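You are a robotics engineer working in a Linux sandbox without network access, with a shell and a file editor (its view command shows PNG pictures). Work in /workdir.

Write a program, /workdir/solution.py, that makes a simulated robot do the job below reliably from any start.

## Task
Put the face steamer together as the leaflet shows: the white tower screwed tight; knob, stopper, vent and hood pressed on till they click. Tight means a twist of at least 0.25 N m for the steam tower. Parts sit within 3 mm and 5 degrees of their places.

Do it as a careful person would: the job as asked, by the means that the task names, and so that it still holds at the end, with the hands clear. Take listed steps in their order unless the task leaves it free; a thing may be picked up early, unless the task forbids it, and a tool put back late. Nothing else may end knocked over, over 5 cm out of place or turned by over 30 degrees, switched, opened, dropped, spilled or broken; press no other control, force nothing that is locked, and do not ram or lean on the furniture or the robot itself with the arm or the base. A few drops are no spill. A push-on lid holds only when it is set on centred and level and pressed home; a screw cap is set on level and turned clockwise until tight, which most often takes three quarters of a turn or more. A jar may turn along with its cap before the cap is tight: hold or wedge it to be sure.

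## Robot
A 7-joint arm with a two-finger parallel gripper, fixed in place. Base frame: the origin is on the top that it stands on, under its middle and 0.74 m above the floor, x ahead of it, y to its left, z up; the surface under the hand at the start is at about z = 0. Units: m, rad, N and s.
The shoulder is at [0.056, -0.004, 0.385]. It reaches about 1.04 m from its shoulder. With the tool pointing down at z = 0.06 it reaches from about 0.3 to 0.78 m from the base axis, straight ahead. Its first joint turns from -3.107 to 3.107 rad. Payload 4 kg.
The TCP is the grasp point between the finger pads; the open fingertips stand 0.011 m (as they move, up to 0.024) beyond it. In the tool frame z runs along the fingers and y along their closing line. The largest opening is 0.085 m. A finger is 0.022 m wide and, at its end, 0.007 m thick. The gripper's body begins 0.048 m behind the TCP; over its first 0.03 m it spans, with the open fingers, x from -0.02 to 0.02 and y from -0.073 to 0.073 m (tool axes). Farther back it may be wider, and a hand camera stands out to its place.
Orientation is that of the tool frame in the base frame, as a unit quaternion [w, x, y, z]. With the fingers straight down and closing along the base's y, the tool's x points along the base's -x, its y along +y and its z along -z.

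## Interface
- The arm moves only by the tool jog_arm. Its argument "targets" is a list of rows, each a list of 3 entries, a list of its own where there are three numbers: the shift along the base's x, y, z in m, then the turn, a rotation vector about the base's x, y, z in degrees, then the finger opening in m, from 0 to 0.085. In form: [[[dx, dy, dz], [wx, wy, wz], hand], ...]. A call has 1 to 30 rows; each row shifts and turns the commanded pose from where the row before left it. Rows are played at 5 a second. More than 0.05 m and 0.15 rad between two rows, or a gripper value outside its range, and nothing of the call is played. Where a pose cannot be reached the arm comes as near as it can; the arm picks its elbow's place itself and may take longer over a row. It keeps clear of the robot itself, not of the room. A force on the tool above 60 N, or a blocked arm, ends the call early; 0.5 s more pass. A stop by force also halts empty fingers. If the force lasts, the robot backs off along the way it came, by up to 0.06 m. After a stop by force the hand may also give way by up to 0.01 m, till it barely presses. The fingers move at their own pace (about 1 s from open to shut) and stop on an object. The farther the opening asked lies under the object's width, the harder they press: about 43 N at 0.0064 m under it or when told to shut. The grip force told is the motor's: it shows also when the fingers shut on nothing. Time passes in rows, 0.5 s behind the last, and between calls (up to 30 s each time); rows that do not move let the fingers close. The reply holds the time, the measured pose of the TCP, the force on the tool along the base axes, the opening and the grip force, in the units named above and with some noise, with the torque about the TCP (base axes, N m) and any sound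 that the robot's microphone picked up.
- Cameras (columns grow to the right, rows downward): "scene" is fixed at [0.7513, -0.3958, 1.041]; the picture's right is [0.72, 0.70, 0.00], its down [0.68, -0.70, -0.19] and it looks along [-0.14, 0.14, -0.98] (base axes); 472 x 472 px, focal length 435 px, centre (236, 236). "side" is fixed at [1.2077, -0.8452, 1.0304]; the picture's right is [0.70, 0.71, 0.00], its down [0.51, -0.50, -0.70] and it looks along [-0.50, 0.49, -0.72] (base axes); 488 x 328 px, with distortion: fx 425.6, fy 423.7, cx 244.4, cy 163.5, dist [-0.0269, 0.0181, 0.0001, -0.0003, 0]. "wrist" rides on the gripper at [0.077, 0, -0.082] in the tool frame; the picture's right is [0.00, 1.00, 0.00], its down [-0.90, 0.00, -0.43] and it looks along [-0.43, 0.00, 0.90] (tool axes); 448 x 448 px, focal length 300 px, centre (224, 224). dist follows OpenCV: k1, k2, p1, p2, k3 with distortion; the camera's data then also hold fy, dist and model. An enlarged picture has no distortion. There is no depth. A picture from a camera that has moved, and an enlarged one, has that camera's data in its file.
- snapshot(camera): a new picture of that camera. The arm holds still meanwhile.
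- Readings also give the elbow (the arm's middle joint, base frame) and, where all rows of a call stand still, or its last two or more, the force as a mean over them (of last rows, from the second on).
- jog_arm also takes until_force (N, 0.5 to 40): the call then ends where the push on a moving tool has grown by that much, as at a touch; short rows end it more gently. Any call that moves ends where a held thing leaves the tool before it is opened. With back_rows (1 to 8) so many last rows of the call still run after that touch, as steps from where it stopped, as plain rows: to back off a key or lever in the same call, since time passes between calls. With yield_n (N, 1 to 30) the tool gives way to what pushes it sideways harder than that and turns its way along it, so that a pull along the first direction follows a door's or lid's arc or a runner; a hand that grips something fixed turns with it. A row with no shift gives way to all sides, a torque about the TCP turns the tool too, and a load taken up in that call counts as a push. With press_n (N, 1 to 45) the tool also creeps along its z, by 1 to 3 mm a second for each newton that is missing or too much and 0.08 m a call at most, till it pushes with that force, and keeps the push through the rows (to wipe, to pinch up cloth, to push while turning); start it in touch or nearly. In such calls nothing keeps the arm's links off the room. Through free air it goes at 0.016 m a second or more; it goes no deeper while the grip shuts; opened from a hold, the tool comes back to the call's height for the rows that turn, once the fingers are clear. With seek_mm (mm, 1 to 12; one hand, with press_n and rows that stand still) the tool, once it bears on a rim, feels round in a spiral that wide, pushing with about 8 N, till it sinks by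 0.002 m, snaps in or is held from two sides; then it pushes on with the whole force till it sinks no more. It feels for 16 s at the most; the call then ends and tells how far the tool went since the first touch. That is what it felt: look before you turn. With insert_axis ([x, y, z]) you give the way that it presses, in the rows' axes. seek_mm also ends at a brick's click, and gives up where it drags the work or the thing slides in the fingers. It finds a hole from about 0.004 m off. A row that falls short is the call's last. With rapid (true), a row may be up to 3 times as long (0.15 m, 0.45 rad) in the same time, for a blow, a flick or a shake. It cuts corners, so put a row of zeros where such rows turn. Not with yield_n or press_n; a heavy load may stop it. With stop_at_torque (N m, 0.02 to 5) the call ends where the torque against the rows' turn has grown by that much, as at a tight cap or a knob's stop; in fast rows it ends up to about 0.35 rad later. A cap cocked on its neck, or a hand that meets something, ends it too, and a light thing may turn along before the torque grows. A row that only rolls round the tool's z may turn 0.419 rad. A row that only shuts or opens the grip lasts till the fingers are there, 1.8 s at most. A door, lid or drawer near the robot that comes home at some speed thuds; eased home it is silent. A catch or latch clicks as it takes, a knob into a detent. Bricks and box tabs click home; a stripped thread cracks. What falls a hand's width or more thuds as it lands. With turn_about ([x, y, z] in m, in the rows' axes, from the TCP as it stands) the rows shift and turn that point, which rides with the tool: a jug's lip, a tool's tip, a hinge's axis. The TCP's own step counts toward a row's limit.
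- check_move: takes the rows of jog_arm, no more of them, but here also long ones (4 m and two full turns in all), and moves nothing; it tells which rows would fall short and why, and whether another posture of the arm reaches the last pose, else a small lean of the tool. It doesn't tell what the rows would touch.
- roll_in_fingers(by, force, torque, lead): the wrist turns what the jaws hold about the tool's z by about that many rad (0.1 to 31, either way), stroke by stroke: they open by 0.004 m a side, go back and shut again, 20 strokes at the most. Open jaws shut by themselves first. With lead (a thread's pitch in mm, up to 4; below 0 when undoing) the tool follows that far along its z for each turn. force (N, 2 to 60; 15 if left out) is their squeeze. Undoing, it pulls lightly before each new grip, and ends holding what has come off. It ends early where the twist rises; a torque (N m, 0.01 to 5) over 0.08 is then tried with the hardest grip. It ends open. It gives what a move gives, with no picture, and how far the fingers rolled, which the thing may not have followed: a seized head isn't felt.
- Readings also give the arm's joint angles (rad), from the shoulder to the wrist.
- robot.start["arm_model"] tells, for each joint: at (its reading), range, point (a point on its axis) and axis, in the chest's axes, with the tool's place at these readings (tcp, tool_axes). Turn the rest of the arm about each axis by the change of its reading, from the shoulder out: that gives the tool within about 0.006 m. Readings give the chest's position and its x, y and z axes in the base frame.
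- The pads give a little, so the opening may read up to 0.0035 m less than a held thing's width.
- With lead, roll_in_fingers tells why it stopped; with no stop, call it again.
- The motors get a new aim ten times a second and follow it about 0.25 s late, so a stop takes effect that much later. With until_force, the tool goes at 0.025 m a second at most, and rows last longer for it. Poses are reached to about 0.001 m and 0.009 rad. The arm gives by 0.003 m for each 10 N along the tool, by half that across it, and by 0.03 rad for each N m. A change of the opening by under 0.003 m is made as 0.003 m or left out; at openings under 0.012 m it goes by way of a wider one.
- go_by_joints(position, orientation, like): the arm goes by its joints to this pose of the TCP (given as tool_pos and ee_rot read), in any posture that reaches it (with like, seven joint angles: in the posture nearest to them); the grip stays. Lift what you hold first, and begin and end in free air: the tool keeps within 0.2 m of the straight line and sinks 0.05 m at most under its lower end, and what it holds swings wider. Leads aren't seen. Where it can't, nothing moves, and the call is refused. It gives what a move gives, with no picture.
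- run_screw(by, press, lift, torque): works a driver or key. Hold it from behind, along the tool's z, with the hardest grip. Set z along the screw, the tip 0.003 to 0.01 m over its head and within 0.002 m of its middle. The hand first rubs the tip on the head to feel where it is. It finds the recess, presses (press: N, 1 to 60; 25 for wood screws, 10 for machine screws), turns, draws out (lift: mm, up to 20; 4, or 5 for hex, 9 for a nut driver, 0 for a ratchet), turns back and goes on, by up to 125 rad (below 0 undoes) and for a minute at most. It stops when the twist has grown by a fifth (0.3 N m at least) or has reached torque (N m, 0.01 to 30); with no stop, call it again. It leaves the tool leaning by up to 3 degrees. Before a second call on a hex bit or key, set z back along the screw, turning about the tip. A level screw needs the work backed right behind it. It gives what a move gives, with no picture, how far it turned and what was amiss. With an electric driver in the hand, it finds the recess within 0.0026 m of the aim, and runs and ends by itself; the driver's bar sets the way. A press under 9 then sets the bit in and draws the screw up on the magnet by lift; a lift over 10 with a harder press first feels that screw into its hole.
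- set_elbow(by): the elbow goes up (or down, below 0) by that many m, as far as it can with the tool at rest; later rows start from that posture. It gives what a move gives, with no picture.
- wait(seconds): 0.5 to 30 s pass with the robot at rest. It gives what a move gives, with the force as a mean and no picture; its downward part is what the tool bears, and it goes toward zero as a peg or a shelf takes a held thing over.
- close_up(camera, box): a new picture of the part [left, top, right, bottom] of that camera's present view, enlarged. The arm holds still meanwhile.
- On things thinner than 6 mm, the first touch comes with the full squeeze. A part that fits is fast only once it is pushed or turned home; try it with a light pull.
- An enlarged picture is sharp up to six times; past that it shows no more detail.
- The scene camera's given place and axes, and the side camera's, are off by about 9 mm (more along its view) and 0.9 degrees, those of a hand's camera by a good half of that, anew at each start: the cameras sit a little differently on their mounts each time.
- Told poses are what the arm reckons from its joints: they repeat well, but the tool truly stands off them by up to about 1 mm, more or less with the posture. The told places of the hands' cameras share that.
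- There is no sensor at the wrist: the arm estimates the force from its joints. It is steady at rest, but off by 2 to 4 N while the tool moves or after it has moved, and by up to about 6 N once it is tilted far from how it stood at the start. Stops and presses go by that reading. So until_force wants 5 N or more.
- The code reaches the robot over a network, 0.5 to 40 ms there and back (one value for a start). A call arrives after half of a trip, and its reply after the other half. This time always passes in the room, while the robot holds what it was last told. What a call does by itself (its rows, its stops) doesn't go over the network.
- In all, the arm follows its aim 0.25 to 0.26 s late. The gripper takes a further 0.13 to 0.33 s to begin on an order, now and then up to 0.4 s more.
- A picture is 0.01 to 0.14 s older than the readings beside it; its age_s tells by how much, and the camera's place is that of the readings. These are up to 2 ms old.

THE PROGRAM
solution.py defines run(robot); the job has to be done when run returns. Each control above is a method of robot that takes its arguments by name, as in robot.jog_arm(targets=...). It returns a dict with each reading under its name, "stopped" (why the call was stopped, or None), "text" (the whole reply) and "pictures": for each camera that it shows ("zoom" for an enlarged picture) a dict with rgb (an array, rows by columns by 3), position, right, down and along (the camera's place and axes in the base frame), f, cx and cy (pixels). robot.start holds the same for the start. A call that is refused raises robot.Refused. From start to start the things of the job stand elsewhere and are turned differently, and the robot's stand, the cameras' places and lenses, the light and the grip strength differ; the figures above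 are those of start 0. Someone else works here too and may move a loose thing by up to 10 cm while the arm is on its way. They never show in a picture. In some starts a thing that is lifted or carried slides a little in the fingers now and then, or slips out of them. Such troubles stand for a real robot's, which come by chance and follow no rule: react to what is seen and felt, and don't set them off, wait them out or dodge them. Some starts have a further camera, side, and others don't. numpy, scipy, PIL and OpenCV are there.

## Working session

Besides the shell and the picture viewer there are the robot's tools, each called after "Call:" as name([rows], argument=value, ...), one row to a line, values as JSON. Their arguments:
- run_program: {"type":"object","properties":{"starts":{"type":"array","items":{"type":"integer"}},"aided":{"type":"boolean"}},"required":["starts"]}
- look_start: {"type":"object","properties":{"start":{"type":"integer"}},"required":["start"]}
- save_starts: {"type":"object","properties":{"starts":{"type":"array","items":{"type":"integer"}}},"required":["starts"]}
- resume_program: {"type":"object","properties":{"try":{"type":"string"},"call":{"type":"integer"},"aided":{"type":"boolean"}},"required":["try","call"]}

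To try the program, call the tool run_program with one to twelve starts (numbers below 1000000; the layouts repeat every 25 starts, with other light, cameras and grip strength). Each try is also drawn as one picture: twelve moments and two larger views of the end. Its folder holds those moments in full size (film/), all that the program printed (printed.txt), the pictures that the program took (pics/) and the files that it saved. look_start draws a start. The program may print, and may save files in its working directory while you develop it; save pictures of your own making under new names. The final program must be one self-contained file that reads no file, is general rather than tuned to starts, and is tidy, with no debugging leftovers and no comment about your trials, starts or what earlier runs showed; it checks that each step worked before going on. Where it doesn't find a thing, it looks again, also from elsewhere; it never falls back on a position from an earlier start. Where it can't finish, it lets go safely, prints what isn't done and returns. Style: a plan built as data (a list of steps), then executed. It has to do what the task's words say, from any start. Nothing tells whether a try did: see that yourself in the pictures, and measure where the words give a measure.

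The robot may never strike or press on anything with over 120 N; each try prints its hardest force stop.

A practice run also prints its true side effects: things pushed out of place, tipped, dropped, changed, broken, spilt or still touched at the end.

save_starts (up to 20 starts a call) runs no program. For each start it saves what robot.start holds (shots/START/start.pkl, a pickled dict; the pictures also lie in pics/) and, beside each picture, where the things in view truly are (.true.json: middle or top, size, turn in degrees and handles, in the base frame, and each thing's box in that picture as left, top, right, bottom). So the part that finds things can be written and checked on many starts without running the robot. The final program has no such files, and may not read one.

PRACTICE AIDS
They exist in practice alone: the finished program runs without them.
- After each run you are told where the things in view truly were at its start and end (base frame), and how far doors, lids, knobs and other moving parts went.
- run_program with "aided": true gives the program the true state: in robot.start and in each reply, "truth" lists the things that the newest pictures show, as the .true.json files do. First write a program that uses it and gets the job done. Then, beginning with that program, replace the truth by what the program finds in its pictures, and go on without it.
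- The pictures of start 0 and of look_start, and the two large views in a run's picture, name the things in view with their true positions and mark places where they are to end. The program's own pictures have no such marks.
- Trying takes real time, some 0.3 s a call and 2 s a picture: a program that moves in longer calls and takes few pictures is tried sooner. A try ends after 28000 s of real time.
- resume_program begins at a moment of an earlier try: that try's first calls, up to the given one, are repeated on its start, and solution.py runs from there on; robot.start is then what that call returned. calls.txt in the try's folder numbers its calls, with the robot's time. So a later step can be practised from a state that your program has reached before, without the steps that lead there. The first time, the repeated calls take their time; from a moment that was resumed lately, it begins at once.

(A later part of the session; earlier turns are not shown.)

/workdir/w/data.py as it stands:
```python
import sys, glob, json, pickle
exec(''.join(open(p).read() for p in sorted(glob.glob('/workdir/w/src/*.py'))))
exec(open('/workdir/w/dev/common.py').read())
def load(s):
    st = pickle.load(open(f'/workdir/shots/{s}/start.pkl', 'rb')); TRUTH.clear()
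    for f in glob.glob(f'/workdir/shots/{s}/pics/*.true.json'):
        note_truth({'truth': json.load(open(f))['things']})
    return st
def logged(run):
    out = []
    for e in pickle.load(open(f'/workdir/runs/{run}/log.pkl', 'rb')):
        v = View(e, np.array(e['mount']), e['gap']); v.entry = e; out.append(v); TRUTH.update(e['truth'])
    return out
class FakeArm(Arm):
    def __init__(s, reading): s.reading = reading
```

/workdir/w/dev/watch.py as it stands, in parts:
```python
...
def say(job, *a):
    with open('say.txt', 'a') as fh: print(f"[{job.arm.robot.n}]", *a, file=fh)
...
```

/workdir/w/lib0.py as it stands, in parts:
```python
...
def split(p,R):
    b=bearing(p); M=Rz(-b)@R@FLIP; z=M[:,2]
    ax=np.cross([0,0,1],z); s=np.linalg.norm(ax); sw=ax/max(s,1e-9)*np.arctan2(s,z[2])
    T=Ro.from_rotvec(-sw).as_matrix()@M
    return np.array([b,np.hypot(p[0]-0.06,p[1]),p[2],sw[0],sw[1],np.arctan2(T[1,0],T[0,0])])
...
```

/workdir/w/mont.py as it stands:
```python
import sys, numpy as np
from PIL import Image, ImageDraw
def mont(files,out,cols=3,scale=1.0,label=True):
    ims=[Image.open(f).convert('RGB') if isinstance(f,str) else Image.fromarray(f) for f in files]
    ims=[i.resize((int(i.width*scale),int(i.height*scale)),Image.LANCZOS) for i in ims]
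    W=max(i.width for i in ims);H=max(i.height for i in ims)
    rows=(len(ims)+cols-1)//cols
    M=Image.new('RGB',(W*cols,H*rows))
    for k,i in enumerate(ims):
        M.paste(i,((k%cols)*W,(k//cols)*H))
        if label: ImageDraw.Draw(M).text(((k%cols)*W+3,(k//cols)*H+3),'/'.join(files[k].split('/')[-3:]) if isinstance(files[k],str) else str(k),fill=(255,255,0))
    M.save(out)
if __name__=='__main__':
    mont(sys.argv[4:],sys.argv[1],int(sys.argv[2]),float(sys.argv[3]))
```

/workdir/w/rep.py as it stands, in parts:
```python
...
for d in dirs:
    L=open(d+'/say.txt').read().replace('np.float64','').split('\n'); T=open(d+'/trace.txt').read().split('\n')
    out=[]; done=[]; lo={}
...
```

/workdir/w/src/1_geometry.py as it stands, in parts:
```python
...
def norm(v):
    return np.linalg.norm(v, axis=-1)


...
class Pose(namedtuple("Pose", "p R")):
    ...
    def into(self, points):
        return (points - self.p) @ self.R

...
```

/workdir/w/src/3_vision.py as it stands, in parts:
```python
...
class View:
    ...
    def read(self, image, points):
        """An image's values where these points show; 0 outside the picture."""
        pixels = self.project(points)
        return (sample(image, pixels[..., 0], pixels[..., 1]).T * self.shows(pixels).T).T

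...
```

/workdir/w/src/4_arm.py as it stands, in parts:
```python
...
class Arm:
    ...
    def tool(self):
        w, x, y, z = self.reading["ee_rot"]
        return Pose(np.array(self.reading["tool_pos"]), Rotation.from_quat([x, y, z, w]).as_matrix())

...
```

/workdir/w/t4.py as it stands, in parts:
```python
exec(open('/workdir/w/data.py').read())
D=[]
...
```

Call:
run_program(starts=[4,6,7,9,11,12,13,14], aided=true)

```text
start 4: the program ran to its end; ended at 330 s after 228 calls; force stops 0; side effects: none; picture: runs/032_start4/film.png
truly, at the start (base frame, m): steamer base middle [0.436, -0.212, 0.036], turned -1.0 degrees; scale filter middle [0.336, -0.324, 0.029], turned 80.0 degrees; teal boiler seal middle [0.114, -0.248, 0.004], turned 144.0 degrees; aroma cup middle [-0.007, -0.22, 0.015], turned 87.0 degrees; lemon scent wick middle [0.435, -0.105, 0.018], turned -167.0 degrees; blue water tank middle [0.693, -0.405, 0.046], turned -1.0 degrees; timer knob middle [0.68, -0.283, 0.008], turned -137.0 degrees; steam tower middle [0.451, -0.382, 0.027], turned 99.0 degrees; purple steam vent middle [0.704, -0.055, 0.018], turned -6.0 degrees; steam hood middle [0.53, -0.078, 0.033], turned 96.0 degrees; tank stopper middle [0.791, -0.343, 0.01], turned 157.0 degrees; steamer leaflet middle [0.67, 0.109, 0.133], turned 0.0 degrees
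truly, at the end (base frame, m): steamer base middle [0.436, -0.212, 0.036], turned -1.0 degrees; scale filter middle [0.662, -0.346, 0.016], turned 58.0 degrees; teal boiler seal middle [0.114, -0.248, 0.004], turned 144.0 degrees; aroma cup middle [-0.007, -0.22, 0.015], turned 87.0 degrees; lemon scent wick middle [0.435, -0.105, 0.018], turned -167.0 degrees; blue water tank middle [0.693, -0.405, 0.046], turned -1.0 degrees; timer knob middle [0.443, -0.25, 0.062], turned -138.0 degrees; steam tower middle [0.451, -0.382, 0.027], turned 99.0 degrees; purple steam vent middle [0.704, -0.055, 0.018], turned -6.0 degrees; steam hood middle [0.53, -0.078, 0.033], turned 96.0 degrees; tank stopper middle [0.791, -0.343, 0.01], turned 157.0 degrees; steamer leaflet middle [0.67, 0.109, 0.133], turned 0.0 degrees
knob: in place
filter: it has slid too far in the fingers
filter: the hand met something on its way down
filter: the hand met something on its way down
filter: the hand met something on its way down
filter: the hand met something on its way down
filter: the hand met something on its way down
filter: the hand met something on its way down
filter: it has slipped out of the fingers
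Stopped: it has slipped out of the fingers. Not fitted: filter, seal, tower, cup, wick, tank, stopper, vent, hood.

start 6: the program ran to its end; ended at 362 s after 285 calls; force stops 0; side effects: steamer tower is still touched; picture: runs/032_start6/film.png
truly, at the start (base frame, m): steamer base middle [0.614, -0.312, 0.036], turned -166.0 degrees; scale filter middle [0.329, -0.192, 0.029], turned -75.0 degrees; teal boiler seal middle [0.231, -0.441, 0.004], turned 33.0 degrees; aroma cup middle [0.317, -0.113, 0.015], turned 126.0 degrees; lemon scent wick middle [0.43, -0.391, 0.018], turned 52.0 degrees; blue water tank middle [0.411, -0.255, 0.046], turned -12.0 degrees; timer knob middle [0.462, -0.119, 0.008], turned 153.0 degrees; steam tower middle [0.243, -0.252, 0.027], turned 76.0 degrees; purple steam vent middle [0.668, -0.13, 0.018], turned -158.0 degrees; steam hood middle [0.871, -0.221, 0.033], turned -142.0 degrees; tank stopper middle [0.554, -0.131, 0.01], turned 9.0 degrees; steamer leaflet middle [0.642, 0.104, 0.133], turned -1.0 degrees
truly, at the end (base frame, m): steamer base middle [0.614, -0.312, 0.036], turned -166.0 degrees; scale filter middle [0.657, -0.31, 0.058], turned -60.0 degrees; teal boiler seal middle [0.657, -0.31, 0.056], turned 71.0 degrees; aroma cup middle [0.317, -0.113, 0.015], turned 126.0 degrees; lemon scent wick middle [0.43, -0.391, 0.018], turned 52.0 degrees; blue water tank middle [0.411, -0.255, 0.046], turned -12.0 degrees; timer knob middle [0.597, -0.278, 0.062], turned 138.0 degrees; steam tower middle [0.243, -0.252, 0.134], turned 74.0 degrees; purple steam vent middle [0.668, -0.13, 0.018], turned -158.0 degrees; steam hood middle [0.871, -0.221, 0.033], turned -142.0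 degrees; tank stopper middle [0.554, -0.131, 0.01], turned 9.0 degrees; fineness ring middle [-0.065, -0.272, 0.006], turned 0.0 degrees; red spindle cap middle [-0.08, -0.112, 0.008], turned 0.0 degrees; mill crank middle [-0.118, -0.187, 0.012], turned 0.0 degrees; flanged bush middle [-0.145, -0.302, 0.009], turned 0.0 degrees; crank knob middle [-0.155, -0.102, 0.019], turned 0.0 degrees
knob: in place
filter: it is no longer where it was
filter: in place
seal: in place
tower: there is no clear way for the arm
tower: there is no clear way for the arm
tower: there is no clear way for the arm
tower: there is no clear way for the arm
tower: there is no clear way for the arm
tower: there is no clear way for the arm
tower: there is no clear way for the arm
tower: there is no clear way for the arm
Stopped: there is no clear way for the arm. Not fitted: tower, cup, wick, tank, stopper, vent, hood.

start 7: the program ran to its end; ended at 153 s after 140 calls; force stops 0; side effects: none; picture: runs/032_start7/film.png
truly, at the start (base frame, m): steamer base middle [0.643, 0.17, 0.036], turned -99.0 degrees; scale filter middle [0.515, 0.408, 0.029], turned -161.0 degrees; teal boiler seal middle [0.495, 0.289, 0.004], turned -80.0 degrees; aroma cup middle [0.157, 0.121, 0.015], turned 66.0 degrees; lemon scent wick middle [0.306, 0.251, 0.018], turned -124.0 degrees; blue water tank middle [0.726, 0.347, 0.046], turned 13.0 degrees; timer knob middle [0.776, 0.039, 0.008], turned 25.0 degrees; steam tower middle [0.385, 0.129, 0.027], turned -99.0 degrees; purple steam vent middle [0.62, 0.343, 0.018], turned 109.0 degrees; steam hood middle [0.871, 0.387, 0.033], turned -106.0 degrees; tank stopper middle [0.616, 0.435, 0.01], turned 130.0 degrees
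truly, at the end (base frame, m): steamer base middle [0.643, 0.17, 0.036], turned -99.0 degrees; scale filter middle [0.515, 0.408, 0.029], turned -161.0 degrees; teal boiler seal middle [0.495, 0.289, 0.004], turned -80.0 degrees; aroma cup middle [0.157, 0.121, 0.015], turned 66.0 degrees; lemon scent wick middle [0.306, 0.251, 0.018], turned -124.0 degrees; blue water tank middle [0.726, 0.347, 0.046], turned 13.0 degrees; timer knob middle [0.461, -0.011, 0.008], turned -45.0 degrees; steam tower middle [0.385, 0.129, 0.027], turned -99.0 degrees; purple steam vent middle [0.62, 0.343, 0.018], turned 109.0 degrees; steam hood middle [0.871, 0.387, 0.033], turned -106.0 degrees; tank stopper middle [0.616, 0.435, 0.01], turned 130.0 degrees
knob: it is not on its seat
knob: there is no way to take it
knob: there is no way to take it
knob: there is no way to take it
knob: there is no way to take it
knob: there is no way to take it
knob: there is no way to take it
knob: there is no way to take it
Stopped: there is no way to take it. Not fitted: knob, filter, seal, tower, cup, wick, tank, stopper, vent, hood.

start 9: the program ran to its end; ended at 708 s after 553 calls; force stops 0; side effects: none; picture: runs/032_start9/film.png
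truly, at the start (base frame, m): steamer base middle [0.384, 0.326, 0.036], turned 94.0 degrees; scale filter middle [0.538, 0.283, 0.029], turned 107.0 degrees; teal boiler seal middle [0.56, 0.154, 0.004], turned 179.0 degrees; aroma cup middle [0.165, 0.126, 0.015], turned -93.0 degrees; lemon scent wick middle [0.219, 0.349, 0.018], turned -109.0 degrees; blue water tank middle [0.529, 0.365, 0.046], turned -170.0 degrees; timer knob middle [0.672, 0.368, 0.008], turned -38.0 degrees; steam tower middle [0.343, 0.088, 0.027], turned 16.0 degrees; purple steam vent middle [0.659, 0.256, 0.018], turned 159.0 degrees; steam hood middle [0.867, 0.193, 0.033], turned -43.0 degrees; tank stopper middle [0.741, 0.19, 0.01], turned -163.0 degrees; steamer leaflet middle [0.606, 0.58, 0.133], turned -1.0 degrees
truly, at the end (base frame, m): steamer base middle [0.383, 0.325, 0.036], turned 96.0 degrees; scale filter middle [0.38, 0.282, 0.058], turned 123.0 degrees; teal boiler seal middle [0.38, 0.283, 0.056], turned -152.0 degrees; aroma cup middle [0.379, 0.283, 0.127], turned -93.0 degrees; lemon scent wick middle [0.379, 0.283, 0.134], turned -123.0 degrees; blue water tank middle [0.366, 0.374, 0.074], turned -171.0 degrees; timer knob middle [0.419, 0.337, 0.062], turned -22.0 degrees; steam tower middle [0.379, 0.282, 0.097], turned -142.0 degrees; purple steam vent middle [0.379, 0.282, 0.139], turned 159.0 degrees; steam hood middle [0.379, 0.282, 0.16], turned -17.0 degrees; tank stopper middle [0.366, 0.374, 0.121], turned -103.0 degrees; steamer leaflet middle [0.606, 0.58, 0.133], turned -1.0 degrees
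knob: in place
filter: in place
seal: in place
tower: in place
cup: in place
wick: in place
tank: in place
stopper: it is no longer where it was
stopper: in place
vent: in place
hood: in place

start 11: the program ran to its end; ended at 2039 s after 1120 calls; force stops 0; side effects: none; picture: runs/032_start11/film.png
truly, at the start (base frame, m): steamer base middle [0.461, 0.232, 0.036], turned -171.0 degrees; scale filter middle [0.479, 0.382, 0.029], turned 17.0 degrees; teal boiler seal middle [0.299, 0.288, 0.004], turned -157.0 degrees; aroma cup middle [0.384, 0.39, 0.015], turned -127.0 degrees; lemon scent wick middle [0.238, 0.21, 0.018], turned 111.0 degrees; blue water tank middle [0.688, 0.13, 0.046], turned -56.0 degrees; timer knob middle [0.631, 0.205, 0.008], turned 57.0 degrees; steam tower middle [0.651, 0.377, 0.027], turned 48.0 degrees; purple steam vent middle [0.459, 0.066, 0.018], turned 127.0 degrees; steam hood middle [0.933, 0.295, 0.033], turned -115.0 degrees; tank stopper middle [0.828, -0.033, 0.01], turned -7.0 degrees
truly, at the end (base frame, m): steamer base middle [0.462, 0.233, 0.036], turned -171.0 degrees; scale filter middle [0.505, 0.231, 0.058], turned 1.0 degrees; teal boiler seal middle [0.505, 0.232, 0.056], turned 174.0 degrees; aroma cup middle [0.504, 0.232, 0.127], turned -143.0 degrees; lemon scent wick middle [0.504, 0.232, 0.134], turned 96.0 degrees; blue water tank middle [0.679, 0.062, 0.025], turned -12.0 degrees; timer knob middle [0.448, 0.268, 0.062], turned 87.0 degrees; steam tower middle [0.504, 0.231, 0.097], turned -132.0 degrees; purple steam vent middle [0.459, 0.066, 0.018], turned 127.0 degrees; steam hood middle [0.933, 0.295, 0.033], turned -115.0 degrees; tank stopper middle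 [0.828, -0.033, 0.01], turned -7.0 degrees; steamer leaflet middle [0.683, 0.544, 0.133], turned 2.0 degrees
knob: in place
filter: in place
seal: the arm did not get where it should (stopped in row 3: the held thing left the tool; the commanded pose is now the measured one)
seal: the arm did not get where it should (stopped in row 3: the held thing left the tool; the commanded pose is now the measured one)
seal: in place
tower: it can't be held so that it can be fitted
tower: the arm did not get where it should (stopped in row 2: the held thing left the tool; the commanded pose is now the measured one)
solution.py:1907: RuntimeWarning: invalid value encountered in arccos
  wrapm(Job, 'pick', before=lambda job, r: say(job, 'PICK', r.part.name, f'cost {r.cost:.2f} lean {np.arccos(-r.grasp.tool.R[2,2])/DEG:.0f} tool {np.arccos(-r.tool.R[2,2])/DEG:.0f}', np.round(r.tool.p, 3), np.round(r.grasp.tool.p * 1000, 1), round(r.grasp.opened, 4)))
tower: it can't be held so that it can be fitted
tower: it can't be held so that it can be fitted
tower: it can't be held so that it can be fitted
tower: it can't be held so that it can be fitted
tower: it can't be held so that it can be fitted
tower: in place
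cup: in place
wick: in place
tank: the arm did not get where it should (stopped in row 5: the held thing left the tool; the commanded pose is now the measured one)
tank: the tank can't be found
tank: the tank can't be found
tank: the tank can't be found
tank: the tank can't be found
tank: the tank can't be found
tank: the tank can't be found
tank: the tank can't be found
Stopped: the tank can't be found. Not fitted: tank, stopper, vent, hood.

start 12: the program ran to its end; ended at 722 s after 565 calls; force stops 0; side effects: none; picture: runs/032_start12/film.png
truly, at the start (base frame, m): steamer base middle [0.516, 0.175, 0.036], turned -38.0 degrees; scale filter middle [0.641, 0.213, 0.029], turned -130.0 degrees; teal boiler seal middle [0.695, 0.376, 0.004], turned 51.0 degrees; aroma cup middle [0.615, 0.57, 0.015], turned -76.0 degrees; lemon scent wick middle [0.648, 0.296, 0.018], turned 62.0 degrees; blue water tank middle [0.439, 0.382, 0.046], turned 133.0 degrees; timer knob middle [0.528, -0.055, 0.008], turned 57.0 degrees; steam tower middle [0.69, 0.119, 0.027], turned 45.0 degrees; purple steam vent middle [0.355, 0.231, 0.018], turned -175.0 degrees; steam hood middle [0.349, 0.001, 0.033], turned -146.0 degrees; tank stopper middle [0.45, 0.06, 0.01], turned 47.0 degrees
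truly, at the end (base frame, m): steamer base middle [0.515, 0.173, 0.036], turned -40.0 degrees; scale filter middle [0.489, 0.206, 0.058], turned -117.0 degrees; teal boiler seal middle [0.489, 0.207, 0.056], turned 48.0 degrees; aroma cup middle [0.488, 0.207, 0.127], turned -91.0 degrees; lemon scent wick middle [0.489, 0.207, 0.134], turned 62.0 degrees; blue water tank middle [0.562, 0.151, 0.074], turned 103.0 degrees; timer knob middle [0.498, 0.14, 0.062], turned 72.0 degrees; steam tower middle [0.488, 0.207, 0.097], turned -137.0 degrees; purple steam vent middle [0.488, 0.207, 0.139], turned -175.0 degrees; steam hood middle [0.488, 0.207, 0.16], turned -145.0 degrees; tank stopper middle [0.562, 0.151, 0.121], turned 47.0 degrees; steamer leaflet middle [0.646, -0.143, 0.133], turned -135.0 degrees
knob: in place
filter: in place
seal: in place
tower: in place
cup: in place
wick: in place
tank: in place
stopper: in place
vent: in place
hood: in place

start 13: the program ran to its end; ended at 747 s after 581 calls; force stops 0; side effects: none; picture: runs/032_start13/film.png
truly, at the start (base frame, m): steamer base middle [0.408, -0.133, 0.036], turned -72.0 degrees; scale filter middle [0.237, -0.216, 0.029], turned 144.0 degrees; teal boiler seal middle [0.145, -0.307, 0.004], turned 65.0 degrees; aroma cup middle [0.481, -0.286, 0.015], turned 51.0 degrees; lemon scent wick middle [0.272, -0.302, 0.018], turned 1.0 degrees; blue water tank middle [0.585, -0.062, 0.046], turned -104.0 degrees; timer knob middle [0.725, -0.322, 0.008], turned 34.0 degrees; steam tower middle [0.606, -0.251, 0.027], turned -79.0 degrees; purple steam vent middle [0.501, -0.483, 0.018], turned 27.0 degrees; steam hood middle [0.932, -0.233, 0.033], turned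 148.0 degrees; tank stopper middle [0.699, -0.115, 0.01], turned 135.0 degrees
truly, at the end (base frame, m): steamer base middle [0.407, -0.135, 0.036], turned -74.0 degrees; scale filter middle [0.404, -0.093, 0.057], turned 173.0 degrees; teal boiler seal middle [0.403, -0.093, 0.056], turned 121.0 degrees; aroma cup middle [0.403, -0.093, 0.127], turned 66.0 degrees; lemon scent wick middle [0.403, -0.093, 0.134], turned 45.0 degrees; blue water tank middle [0.432, -0.18, 0.074], turned -134.0 degrees; timer knob middle [0.373, -0.153, 0.062], turned 32.0 degrees; steam tower middle [0.403, -0.093, 0.097], turned 155.0 degrees; purple steam vent middle [0.403, -0.093, 0.139], turned 57.0 degrees; steam hood middle [0.403, -0.093, 0.16], turned 156.0 degrees; tank stopper middle [0.432, -0.18, 0.121], turned 120.0 degrees; steamer leaflet middle [0.634, 0.101, 0.133], turned 4.0 degrees
knob: in place
filter: in place
seal: in place
tower: in place
cup: in place
wick: in place
tank: in place
stopper: in place
vent: in place
hood: in place

start 14: the program ran to its end; ended at 577 s after 445 calls; force stops 0; side effects: steamer tank is still touched; pressed on uplighter with the arm or base; picture: runs/032_start14/film.png
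truly, at the start (base frame, m): steamer base middle [0.395, -0.202, 0.036], turned 0.0 degrees; scale filter middle [0.55, -0.272, 0.029], turned -5.0 degrees; teal boiler seal middle [0.372, -0.396, 0.004], turned -54.0 degrees; aroma cup middle [0.297, -0.103, 0.015], turned 11.0 degrees; lemon scent wick middle [0.236, -0.179, 0.018], turned -96.0 degrees; blue water tank middle [0.582, -0.199, 0.046], turned -118.0 degrees; timer knob middle [0.178, -0.241, 0.008], turned -119.0 degrees; steam tower middle [0.218, -0.387, 0.027], turned -82.0 degrees; purple steam vent middle [0.666, -0.379, 0.018], turned -123.0 degrees; steam hood middle [0.758, -0.186, 0.033], turned -8.0 degrees; tank stopper middle [0.762, -0.31, 0.01], turned 10.0 degrees
truly, at the end (base frame, m): steamer base middle [0.395, -0.202, 0.036], turned -1.0 degrees; scale filter middle [0.353, -0.194, 0.057], turned -6.0 degrees; teal boiler seal middle [0.353, -0.194, 0.056], turned -44.0 degrees; aroma cup middle [0.354, -0.193, 0.127], turned -4.0 degrees; lemon scent wick middle [0.353, -0.194, 0.134], turned -82.0 degrees; blue water tank middle [0.536, -0.187, 0.178], turned -117.0 degrees; timer knob middle [0.402, -0.24, 0.062], turned -89.0 degrees; steam tower middle [0.353, -0.194, 0.097], turned 143.0 degrees; purple steam vent middle [0.666, -0.379, 0.018], turned -123.0 degrees; steam hood middle [0.758, -0.186, 0.033], turned -8.0 degrees; tank stopper middle [0.762, -0.31, 0.01], turned 10.0 degrees; steamer leaflet middle [0.666, 0.082, 0.133], turned 0.0 degrees
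did not get where it should (stopped in row 6: the arm was blocked (upper arm on something outside); the commanded pose is now the measured one)
knob: the arm did not get where it should (stopped in row 3: the arm was blocked (upper arm on something outside); the commanded pose is now the measured one)
knob: the arm did not get where it should (stopped in row 3: the arm was blocked; the commanded pose is now the measured one)
knob: the arm did not get where it should (stopped in row 3: the arm was blocked; the commanded pose is now the measured one)
knob: the arm did not get where it should (stopped in row 3: the arm was blocked; the commanded pose is now the measured one)
knob: in place
filter: in place
seal: the arm did not get where it should (stopped in row 3: the held thing left the tool; the commanded pose is now the measured one)
seal: the arm did not get where it should (stopped in row 3: the held thing left the tool; the commanded pose is now the measured one)
seal: in place
tower: in place
cup: in place
wick: in place
tank: the arm did not get where it should (stopped in row 5: the arm was blocked (forearm on something outside); the commanded pose is now the measured one)
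tank: the arm did not get where it should (stopped in row 2: the arm was blocked (forearm on something outside); the commanded pose is now the measured one)
tank: the arm did not get where it should (stopped in row 2: the arm was blocked (forearm on something outside); the commanded pose is now the measured one)
tank: the arm did not get where it should (stopped in row 2: the arm was blocked (forearm on something outside); the commanded pose is now the measured one)
tank: the arm did not get where it should (stopped in row 2: the arm was blocked (forearm on something outside); the commanded pose is now the measured one)
tank: the arm did not get where it should (stopped in row 2: the arm was blocked (forearm on something outside); the commanded pose is now the measured one)
tank: the arm did not get where it should (stopped in row 2: the arm was blocked (forearm on something outside); the commanded pose is now the measured one)
tank: the arm did not get where it should (stopped in row 2: the arm was blocked (forearm on something outside); the commanded pose is now the measured one)
Stopped: the arm did not get where it should (stopped in row 2: the arm was blocked (forearm on something outside); the commanded pose is now the measured one). Not fitted: tank, stopper, vent, hood.
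```

```bash
cd /workdir; N=8 python3 w/rep.py 032 9 12 13; sed -n '/DONE knob/,$p' runs/032_start4/say.txt | sed 's/np.float64//g' | cut -c1-170 | head -40
```

```text
== 032_start9 survey[67] knob[109] filt[147] seal[202] put Mz0.42 towe[330] cup[358] wick[382] tank[411] stop[468] vent[508] hood[552]
   [13] leaflet err[20 -1] tilt0/0 [ 8. 23. -8.] 0.0
   [36] confirm stopper False [0.62 0.74] err[-3 1 0] tilt0/0
   [53] confirm stopper False [0.48 0.85] err[-1 -1 0] tilt0/0
   [91] seek
   [219] hold tower [0.47 0.98] 0.61 slid [-0.6 0. 1.2] [-0. -0.3 0. ] err[ 0 0 -2] tilt0/1 foot 104.7 [0.107, 0.182] 0.0528 49.4
   [273] seat [0.57 0.7 ] err[-1 2] tilt0/0
   [416] sight stopper [0.41 1. ] err[-1 0 0] tilt0/0 gap 0.0488 0.0
   [418] sight stopper [0.22 1. ] err[0 0 0] tilt0/0 gap 0.0488 0.0
   ... 11
== 032_start12 survey[75] knob[119] filt[161] seal[213] put put Mz0.94 towe[363] cup[391] wick[418] tank[446] stop[487] vent[522] hood[564]
   [35] confirm vent False [0.55 0.58] err[ 2 -1 0] tilt0/0
   [51] confirm knob False [0.73 0.49] err[0 1 0] tilt0/0
   [98] seek
   [232] hold tower [0.56 0.92] 0.71 slid [ 0.7 0. -0.5] [-0. -0.8 -0. ] err[1 0 0] tilt91/91 foot 134.7 [0.106, 0.162] 0.0528 42.6
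   [253] hold tower [0.47 1. ] 0.61 slid [-0.1 -0. 1.1] [ 0. 0.1 -0. ] err[0 1 0] tilt0/1 foot 105.9 [0.105, 0.18] 0.0525 42.4
== 032_start13 survey[81] knob[120] filt[163] seal[217] put Mz1.20 towe[352] cup[380] wick[408] tank[435] stop[478] vent[516] put hood[580]
   [46] confirm stopper False [0.6 1. ] err[-2 -3 0] tilt0/0
   [109] seat [0.78 0.35] err[ 0 -2] tilt0/0
   [119] seat [0.81 0.35] err[ 0 -2] tilt0/0
   [136] seat [0.77 0.33] err[-1 -2] tilt0/0
   [162] seat [0.71 0.5 ] err[-1 -2] tilt0/0
   [235] hold tower [0.55 1. ] 0.67 slid [-1.2 -0. 0.2] [-0. -0.1 0. ] err[ 0 0 -1] tilt0/1 foot 106.5 [0.106, 0.181] 0.0528 43.7
   [535] hold hood [0.61 0.41] 0.48 slid [ 1.5 0. -2.1] [-0. 1.5 0. ] err[0 0 0] tilt2/3 foot 175.5 [0.172, 0.244] 0.0032 40.6
   [555] hold hood [0.62 0.55] 0.75 slid [-0.1 0. 1. ] [-0. -0.3 0. ] err[ 0 0 -1] tilt1/1 foot 171.5 [0.171, 0.239] 0.0036 40.4
[179] DONE knob 262.1 cpu 46
[179] PICK filter cost 0.00 lean 0 tool 0 [ 0.336 -0.325  0.069] [ 0.   0.  69.1] 0.03
[183] sight filter [0.75 1.  ] err[0 0 0] tilt0/0 gap 0.03 0.0
[185] sight filter [0.75 0.95] err[0 0 0] tilt0/0 gap 0.03 0.0
[189] sight filter [0.71 0.65] err[ 1 -1  0] tilt0/0 gap 0.012 36.1
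[189] in hand filter [-0.2 -0.1 69.4] [-0.2  0.   0.8]
[193] hold filter [0.55 0.78] 0.73 slid [ -4.6   0.  -16. ] [  0.  -20.7   0. ] err[ 5 -3 15] tilt21/0 foot 123.4 [0.107, 0.165] 0.012 35.6
[193] BACK OFF it has slid too far in the fingers
[197] hold filter [0.58 0.81] 0.73 slid [-3.5  0.   0.3] [ 0.  -4.3  0. ] err[ 0  0 14] tilt4/20 foot 105.4 [0.085, 0.155] 0.012 35.9
[198] BACK OFF the hand met something on its way down
[202] hold filter [0.69 0.8 ] 0.73 slid [0. 0. 0.] [0. 0. 0.] err[-1  0 14] tilt1/24 foot 106.4 [0.086, 0.157] 0.012 36.6
[203] BACK OFF the hand met something on its way down
[207] hold filter [0.64 0.8 ] 0.73 slid [0. 0. 0.] [0. 0. 0.] err[-1  0 14] tilt0/24 foot 106.1 [0.086, 0.157] 0.012 35.6
[208] BACK OFF the hand met something on its way down
[212] hold filter [0.67 0.81] 0.73 slid [0. 0. 0.] [0. 0. 0.] err[ 0  0 14] tilt0/23 foot 106.9 [0.086, 0.157] 0.012 36.1
[213] BACK OFF the hand met something on its way down
[217] hold filter [0.64 0.81] 0.73 slid [0. 0. 0.] [0. 0. 0.] err[-1  0 14] tilt0/23 foot 106.7 [0.086, 0.157] 0.012 36.7
[218] BACK OFF the hand met something on its way down
[222] hold filter [0.63 0.8 ] 0.73 slid [0. 0. 0.] [0. 0. 0.] err[-1  0 14] tilt0/23 foot 106.7 [0.087, 0.157] 0.012 36.1
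[223] BACK OFF the hand met something on its way down
[226] BACK OFF it has slipped out of the fingers
[227] BACK OFF None
```

```bash
cd /workdir; python3 w/mont.py w/a.png 3 0.5 runs/032_start4/0189_sight_filter.jpg runs/032_start4/0193_hold_filter.jpg runs/032_start4/0197_hold_filter.jpg runs/032_start9/0416_sight_stopper.jpg runs/032_start9/0418_sight_stopper.jpg runs/032_start13/0046_confirm_stopper.jpg; sed -n '1,/surveyed/p' runs/032_start4/say.txt | grep visit | tail -3 | cut -c1-100;  sed -n '/surveyed/,/DONE knob/p' runs/032_start4/say.txt | cut -c1-120
```

```text
[123] visit [ 0.9  -0.01  0.  ] True ['cup']
[126] visit [ 0.52 -0.13  0.01] True ['cup']
[132] visit [-0.01 -0.22  0.01] True ['cup']
[136] surveyed 202.3 cpu 43 [('base', 'err[ 1 -2] tilt0/0'), ('leaflet', 'err[7 7] tilt0/0'), ('hood', 'err[ 0 -1  0] ti
[136] PICK knob cost 0.59 lean 0 tool 0 [ 0.679 -0.281  0.027] [ 0.   0.  26.6] 0.0436
[141] sight knob [0.77 1.  ] err[1 0 0] tilt0/0 gap 0.0439 0.0
[143] sight knob [0.71 1.  ] err[1 0 0] tilt0/0 gap 0.0439 0.1
[148] sight knob [0.66 0.78] err[ 1 -1  0] tilt0/0 gap 0.0256 40.3
[148] in hand knob [-0.6  0.  27.4] [-0.   0.   0.8]
[152] hold knob [0.69 0.78] 0.68 slid [0. 0. 0.] [0. 0. 0.] err[ 1 -1  0] tilt0/0 foot 107.8 [0.108, 0.124] 0.0256 39.7
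[154] seat [0.71 0.29] err[ 0 -1] tilt0/0
[162] hold knob [0.58 0.78] 0.68 slid [0. 0. 0.] [0. 0. 0.] err[ 1 -1 -1] tilt0/5 foot 54.0 [0.054, 0.073] 0.0256 40.0
[168] seat [0.73 0.31] err[ 1 -1] tilt0/0
[169] on seat knob [0.8  0.76] z 54.8 tilt 1.5 true [0.055, 0.071] 0
[178] seat [0.74 0.32] err[ 1 -1] tilt0/0
[179] on seat knob [0.78 0.73] z 54.0 tilt 1.5 true [0.054, 0.07] 0
[179] DONE knob 262.1 cpu 46
```

View /workdir/w/a.png

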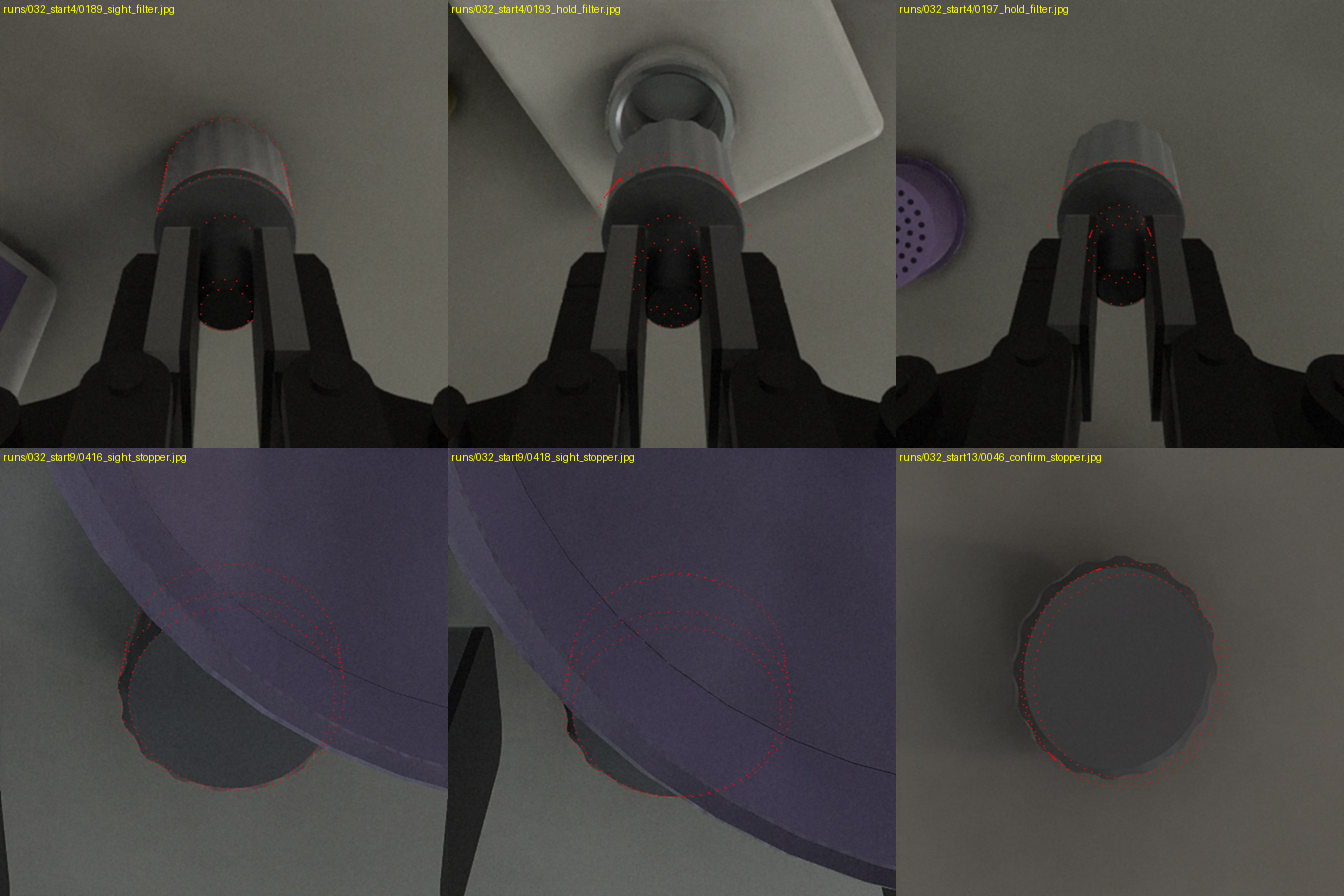

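```bash
cd /workdir; cat > w/slides.py <<'EOF'
exec(open('/workdir/w/data.py').read())
import re
CASES=[]
for run in sorted(glob.glob('/workdir/runs/03[0-9]*')):
    if not glob.glob(run+'/log.pkl'): continue
    V={v.entry['n']:v for v in logged(run.split('/')[-1])}
    ref=None
    for l in open(run+'/say.txt'):
        m=re.match(r'\[(\d+)\] (in hand|hold) (\w+)',l)
        if not m: continue
        v=V[int(m.group(1))]; T=v.entry['truth'][m.group(3)]
        c=v.tool.into(np.array(T['centre']))
        if m.group(2)=='in hand': ref=(v,c,T,m.group(3)); continue
        d=(c-ref[1])*1000
        CASES.append(dict(run=run[-11:],name=m.group(3),ref=ref[0].entry,cur=v.entry,d=d,tilt=T['tilt'],line=l))
        if norm(d)>2.2: print(run[-11:],m.group(1),m.group(3),d.round(0),'tilt',ref[2]['tilt'],T['tilt'],'z',round(T['centre'][2]*1000), re.sub(' +',' ',l[l.index('slid'):l.index('err')]))
print(len(CASES))
pickle.dump(CASES,open('/workdir/w/holds.pkl','wb'))
EOF
python3 w/slides.py
```

```text
Traceback (most recent call last):
  File "/workdir/w/slides.py", line 14, in <module>
    d=(c-ref[1])*1000
         ~~~^^^
TypeError: 'NoneType' object is not subscriptable
```

```bash
cd /workdir; sed -i "s/        d=(c-ref\[1\])\*1000/        if ref is None: continue\n        d=(c-ref[1])*1000/" w/slides.py; python3 w/slides.py
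```

```text
032_start11 470 tower [ 6. -0. 16.] tilt 91 98 z 117 slid [ 6. 0. 12.2] [-0. -5.9 -0. ] 
032_start14 95 knob [ 312. -263.   11.] tilt 0 0 z 115 slid [0. 0. 0.] [0. 0. 0.] 
032_start14 100 knob [ 312. -263.   11.] tilt 0 0 z 64 slid [0. 0. 0.] [0. 0. 0.] 
256
```

```bash
cd /workdir; sed -n '/DONE filter/,$p' runs/032_start11/say.txt | sed 's/np.float64//g; s/  */ /g' | grep -v "\] sight\|\] seat\|twist\|visit\|confirm.*False" | cut -c1-150 | awk 'NR<=62 || /tank/' | head -100
```

```text
[219] DONE filter 286.6 cpu 44
[219] PICK seal cost 0.80 lean 0 tool 0 [0.279 0.298 0.028] [ 0. 22.8 27.5] 0.0259
[229] in hand seal [-0.1 21.8 27.9] [ 0. -0. -0.]
[233] hold seal [0.62 0.66] 0.73 slid [0. 0. 0.] [0. 0. 0.] err[ 0 0 -1] tilt0/0 foot 107.1 [0.107, 0.116] 0.0081 43.6
[241] hold seal [0.54 0.61] 0.73 slid [0. 0. 0.] [0. 0. 0.] err[-1 1 0] tilt0/0 foot 69.7 [0.07, 0.078] 0.0081 44.2
[248] on seat seal [0.73 0.9 ] z 69.9 tilt 0.4 true [0.07, 0.079] 1
[272] BACK OFF the arm did not get where it should (stopped in row 3: the held thing left the tool; the commanded pose is now the measured one)
[279] on seat seal [0.57 0.26] z 65.4 tilt 2.1 true [0.064, 0.073] 1
[296] BACK OFF the arm did not get where it should (stopped in row 3: the held thing left the tool; the commanded pose is now the measured one)
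[303] on seat seal [0.44 0.21] z 63.9 tilt 11.7 true [0.059, 0.068] 0
[323] on seat seal [0.76 0.36] z 51.5 tilt 0.2 true [0.052, 0.06] 0
[323] DONE seal 427.6 cpu 52
[325] PICK tower cost 0.01 lean 90 tool 0 [0.652 0.378 0.037] [-10. 0. 39.] 0.0716
[336] in hand tower [-39.3 -0.3 10.8] [-0.7 0. -0.3]
[341] hold tower [0.54 0.92] 0.6 slid [0. 0. 0.] [0. 0. 0.] err[0 0 0] tilt90/91 foot 134.7 [0.107, 0.162] 0.0528 25.9
[345] put down [0.634 0.331 0.077]
[347] PICK tower cost 0.00 lean 90 tool 0 [0.634 0.331 0.037] [-10. 0. 39.] 0.0716
[358] in hand tower [-39.1 -0. 10.4] [-0.7 0. 0.1]
[363] hold tower [0.49 0.88] 0.59 slid [0. 0. 0.] [0. 0. 0.] err[0 0 1] tilt90/91 foot 134.5 [0.104, 0.165] 0.0524 25.2
[367] put down [0.633 0.33 0.077]
[369] PICK tower cost 0.00 lean 90 tool 0 [0.633 0.331 0.037] [-10. 0. 39.] 0.0716
[380] in hand tower [-39.2 -0.1 9.6] [-1.1 0. -0. ]
[385] hold tower [0.52 0.89] 0.59 slid [0. 0. 0.] [0. 0. 0.] err[1 0 0] tilt90/91 foot 133.9 [0.1, 0.167] 0.0524 26.3
[389] put down [0.632 0.331 0.076]
[391] PICK tower cost 0.00 lean 90 tool 0 [0.633 0.331 0.037] [-10. 0. 39.] 0.0716
[402] in hand tower [-39.1 -0.4 10.1] [-1. -0. -0.1]
[407] hold tower [0.51 0.89] 0.59 slid [0. 0. 0.] [0. 0. 0.] err[0 1 0] tilt90/91 foot 134.2 [0.101, 0.167] 0.0524 26.2
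[411] put down [0.633 0.33 0.076]
[411] BACK OFF it can't be held so that it can be fitted
[414] PICK tower cost 0.00 lean 90 tool 0 [0.633 0.33 0.037] [-10. 0. 39.] 0.0716
[425] in hand tower [-38.2 -0.2 9.9] [-0.9 -0. 0.2]
[431] hold tower [0.52 0.89] 0.59 slid [0. 0. 0.] [0. 0. 0.] err[1 0 0] tilt90/91 foot 133.2 [0.1, 0.166] 0.0524 25.3
[435] put down [0.72 0.022 0.077]
[437] PICK tower cost 0.00 lean 90 tool 0 [0.721 0.023 0.037] [-10. 0. 39.] 0.0716
[447] in hand tower [-38. 0.2 9.7] [-0.9 0. 0.2]
[448] BACK OFF the arm did not get where it should (stopped in row 2: the held thing left the tool; the commanded pose is now the measured one)
[452] confirm tower True [0.67 1. ] err[ 1 -1 0] tilt90/91
[454] PICK tower cost 0.00 lean 90 tool nan [0.707 0.024 0.037] [-10. 0. 39.] 0.0716
[464] in hand tower [-38.4 0.4 10. ] [-1. -0. 0.3]
[470] hold tower [0.4 0.91] 0.55 slid [ 6. 0. 12.2] [-0. -5.9 -0. ] err[1 0 1] tilt96/98 foot 121.4 [0.08, 0.153] 0.0508 19.1
[474] put down [0.625 0.326 0.092]
[476] PICK tower cost 0.00 lean 90 tool 0 [0.634 0.331 0.037] [-10. 0. 39.] 0.0716
[486] in hand tower [-37.9 -0. 10.3] [-0.8 0. -0.2]
[491] hold tower [0.46 0.89] 0.6 slid [0. 0. 0.] [0. 0. 0.] err[1 0 0] tilt90/90 foot 133.6 [0.103, 0.164] 0.052 25.0
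[495] put down [0.631 0.33 0.076]
[497] PICK tower cost 0.00 lean 90 tool 0 [0.634 0.331 0.037] [-10. 0. 39.] 0.0716
[508] in hand tower [-38.6 -0.2 10.8] [-1. -0. 0.1]
[513] hold tower [0.44 0.89] 0.6 slid [0. 0. 0.] [0. 0. 0.] err[1 1 0] tilt90/91 foot 133.4 [0.1, 0.167] 0.0524 26.1
[517] put down [0.633 0.33 0.078]
[519] PICK tower cost 0.00 lean 90 tool 0 [0.633 0.331 0.037] [-10. 0. 39.] 0.0716
[529] in hand tower [-37.7 -0.2 9.8] [-1.1 -0. 0.2]
[534] hold tower [0.46 0.88] 0.57 slid [0. 0. 0.] [0. 0. 0.] err[1 1 1] tilt90/91 foot 133.7 [0.101, 0.165] 0.052 25.7
[538] put down [0.632 0.329 0.076]
[538] BACK OFF it can't be held so that it can be fitted
[541] PICK tower cost 0.00 lean 90 tool 0 [0.633 0.331 0.037] [-10. 0. 39.] 0.0716
[551] in hand tower [-39. 0.1 10.2] [-1.1 -0. 0.2]
[556] hold tower [0.42 0.88] 0.57 slid [0. 0. 0.] [0. 0. 0.] err[1 0 0] tilt90/90 foot 134.3 [0.102, 0.166] 0.052 25.2
[560] put down [0.633 0.331 0.077]
[562] PICK tower cost 0.00 lean 90 tool 0 [0.633 0.331 0.037] [-10. 0. 39.] 0.0716
[572] in hand tower [-38.1 -0.1 10. ] [-1. -0. 0.1]
[578] hold tower [0.44 0.88] 0.6 slid [0. 0. 0.] [0. 0. 0.] err[0 0 0] tilt90/91 foot 134.2 [0.102, 0.166] 0.052 25.5
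[582] put down [0.721 0.022 0.077]
[1071] PICK tank cost 0.00 lean 0 tool 0 [0.688 0.13 0.069] [ 0. 0. 68.6] 0.0684
[1081] in hand tank [ 0.3 -0.7 67.8] [-0.3 0. -0.4]
[1088] BACK OFF the tank can't be found
[1093] BACK OFF the tank can't be found
[1098] BACK OFF the tank can't be found
[1103] BACK OFF the tank can't be found
[1108] BACK OFF the tank can't be found
[1113] BACK OFF the tank can't be found
[1118] BACK OFF the tank can't be found
```

```bash
cd /workdir; tail -22 runs/032_start6/trace.txt | grep -v "snapshot\|close_up" | cut -c1-210 | head -12; grep -n "PICK tower\|in hand tower" runs/032_start6/say.txt; echo; awk '$1>=1081 && $1<=1090' runs/032_start11/trace.txt | cut -c1-260;  sed -n '/in hand tank/,$p' runs/032_start11/say.txt | head -8 | cut -c1-150; grep "leaflet err" runs/032_start6/say.txt runs/032_start11/say.txt | cut -c1-100
```

```text
265 jog_arm 1 [0. 0. 0.] 0.0576  | t345.8 p[ 245.8 -239.4   32.2] F[-0.4, 1.3, -0.5] M[0.11, 0.18, 0.2] g0.058 0.1 q[ 0.24  1.41  0.17  2.29 -1.57 -0.75 -0.65] ['mean force: [-0.46, 1.26, -0.5]']
266 jog_arm 1 [0. 0. 0.] 0.0456  | t347.6 p[ 245.8 -239.2   32.3] F[0.0, 0.0, -0.6] M[0.22, 0.38, 0.22] g0.0529 42.5 q[ 0.24  1.41  0.17  2.3  -1.55 -0.75 -0.66] ['mean force: [-0.22, 0.87, -0.3]']
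267 jog_arm 2 [0. 0. 0.] 0.0456  | t348.6 p[ 245.7 -239.2   32.3] F[0.4, 0.5, 0.1] M[0.2, 0.37, 0.24] g0.0529 42.4 q[ 0.24  1.41  0.17  2.3  -1.55 -0.75 -0.66] ['mean force: [0.17, 0.31, -0.14]']
269 jog_arm 3 [ 0.  0. 30.] 0.0456  | t349.8 p[ 245.3 -239.1   62.6] F[0.4, -0.2, -2.7] M[0.05, 0.13, 0.08] g0.0529 42.7 q[ 0.24  1.32  0.18  2.35 -1.56 -0.76 -0.62] []
271 jog_arm 4 [ 0.  -0.  77.5] 0.0456  | t351.9 p[ 244.8 -239.6  140.2] F[0.9, 0.3, -3.3] M[-0.15, 0.26, -0.15] g0.0529 42.5 q[ 0.25  1.08  0.22  2.47 -1.64 -0.76 -0.44] []
273 jog_arm 1 [0. 0. 0.] 0.0456  | t353.4 p[ 245.4 -239.6  139.7] F[0.9, 0.4, -2.1] M[-0.1, 0.27, -0.08] g0.0529 42.5 q[ 0.25  1.08  0.22  2.47 -1.65 -0.77 -0.44] ['mean force: [0.98, 0.31, -2.1]']
275 jog_arm 1 [0. 0. 0.] 0.0456  | t354.9 p[ 245.5 -239.6  139.7] F[1.0, 0.3, -2.1] M[-0.1, 0.27, -0.09] g0.0529 42.6 q[ 0.25  1.08  0.22  2.47 -1.65 -0.77 -0.44] ['mean force: [0.98, 0.29, -2.12]']
277 jog_arm 1 [0. 0. 0.] 0.0456  | t356.3 p[ 245.5 -239.6  139.7] F[1.0, 0.3, -2.0] M[-0.11, 0.28, -0.09] g0.0529 43.3 q[ 0.25  1.08  0.22  2.47 -1.65 -0.77 -0.44] ['mean force: [1.0, 0.32, -2.1]']
279 jog_arm 1 [0. 0. 0.] 0.0456  | t357.8 p[ 245.5 -239.6  139.7] F[1.0, 0.3, -2.1] M[-0.1, 0.27, -0.09] g0.0529 43.3 q[ 0.25  1.08  0.22  2.47 -1.65 -0.77 -0.44] ['mean force: [1.01, 0.32, -2.1]']
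281 jog_arm 1 [0. 0. 0.] 0.0456  | t359.2 p[ 245.5 -239.6  139.7] F[1.1, 0.4, -2.0] M[-0.11, 0.29, -0.11] g0.0529 42.1 q[ 0.25  1.08  0.22  2.47 -1.65 -0.77 -0.44] ['mean force: [1.02, 0.35, -2.16]']
283 jog_arm 1 [0. 0. 0.] 0.0456  | t360.6 p[ 245.5 -239.6  139.7] F[1.0, 0.4, -2.1] M[-0.11, 0.27, -0.08] g0.0529 42.6 q[ 0.25  1.08  0.22  2.47 -1.65 -0.77 -0.44] ['mean force: [1.0, 0.33, -2.12]']
285 jog_arm 1 [0. 0. 0.] 0.0456  | t362.1 p[ 245.5 -239.6  139.7] F[1.0, 0.4, -2.2] M[-0.11, 0.28, -0.09] g0.0529 42.6 q[ 0.25  1.08  0.22  2.47 -1.65 -0.77 -0.44] ['mean force: [1.0, 0.32, -2.14]']
71:[252] PICK tower cost 2.46 lean 30 tool 60 [ 0.246 -0.238  0.032] [ 5.   0.  50.8] 0.0716
73:[254] PICK tower cost 2.46 lean 30 tool 60 [ 0.246 -0.238  0.032] [ 5.   0.  50.8] 0.0716
77:[268] in hand tower [20.7  0.5 46.6] [-0.3  0.   0.3]

1081 close_up    {'camera': 'wrist'} | tNone p0 FNone MNone gNone None q0 
1082 jog_arm 3 [ 0.  0. 30.] 0.0424  | t1319.7 p[687.3 130.3  97.4] F[0.0, -1.0, -1.3] M[0.31, 0.07, -0.1] g0.0491 25.7 q[ 0.21  1.1   0.02  1.04 -0.02  1.    0.08] []
1083 jog_arm 12 [-242.1   79.9  141.4] 0.0424  | t1321.1 p[682.1 133.  238.1] F[-0.5, 0.0, 1.1] M[0.16, 0.24, 0.0] g0.0393 0.1 q[ 0.22  0.92  0.02  0.95 -0.01  1.27  0.07] ['stopped in row 5: the held thing left the tool; the commanded pose is now the measured
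1084 jog_arm 1 [0. 0. 0.] 0.0424  | t1321.8 p[682.5 133.  238.1] F[0.5, -0.5, 1.0] M[0.29, 0.4, -0.06] g0.0428 0.1 q[ 0.22  0.92  0.02  0.95 -0.02  1.27  0.07] ['mean force: [0.37, -0.34, 0.96]']
1085 snapshot    {'camera': 'scene'} | tNone p0 FNone MNone gNone None q0 
1086 snapshot    {'camera': 'scene'} | tNone p0 FNone MNone gNone None q0 
1087 snapshot    {'camera': 'scene'} | tNone p0 FNone MNone gNone None q0 
1088 snapshot    {'camera': 'scene'} | tNone p0 FNone MNone gNone None q0 
1089 jog_arm 1 [0. 0. 0.] 0.0424  | t1426.3 p[682.4 132.9 237.9] F[0.2, -0.2, 0.9] M[0.27, 0.34, -0.06] g0.0428 0.0 q[ 0.22  0.92  0.02  0.95 -0.02  1.27  0.07] ['mean force: [0.19, -0.33, 1.06]']
1090 snapshot    {'camera': 'scene'} | tNone p0 FNone MNone gNone None q0 
[1081] in hand tank [ 0.3 -0.7 67.8] [-0.3  0.  -0.4]
[1083] BACK OFF the arm did not get where it should (stopped in row 5: the held thing left the tool; the commanded pose is now the measured one)
[1084] visit [0.68 0.13 0.  ] False ['tank']
[1085] visit [0.68 0.05 0.05] False ['tank']
[1086] visit [0.68 0.05 0.05] False ['tank']
[1086] visit [0.64 0.09 0.  ] False ['tank']
[1086] visit [0.74 0.09 0.  ] False ['tank']
[1086] visit [0.64 0.19 0.  ] False ['tank']
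runs/032_start6/say.txt:[13] leaflet err[15 16] tilt0/0 [-1.  9. -4.] -2.0
runs/032_start6/say.txt:[49] leaflet err[15 13] tilt0/0 [-6. 11. -5.] -1.0
runs/032_start11/say.txt:[13] leaflet err[ 2 -5] tilt0/0 [-8. -1.  0.] 2.0
runs/032_start11/say.txt:[141] leaflet err[-4  0] tilt0/0 [-8. -9.  3.] 1.0
```

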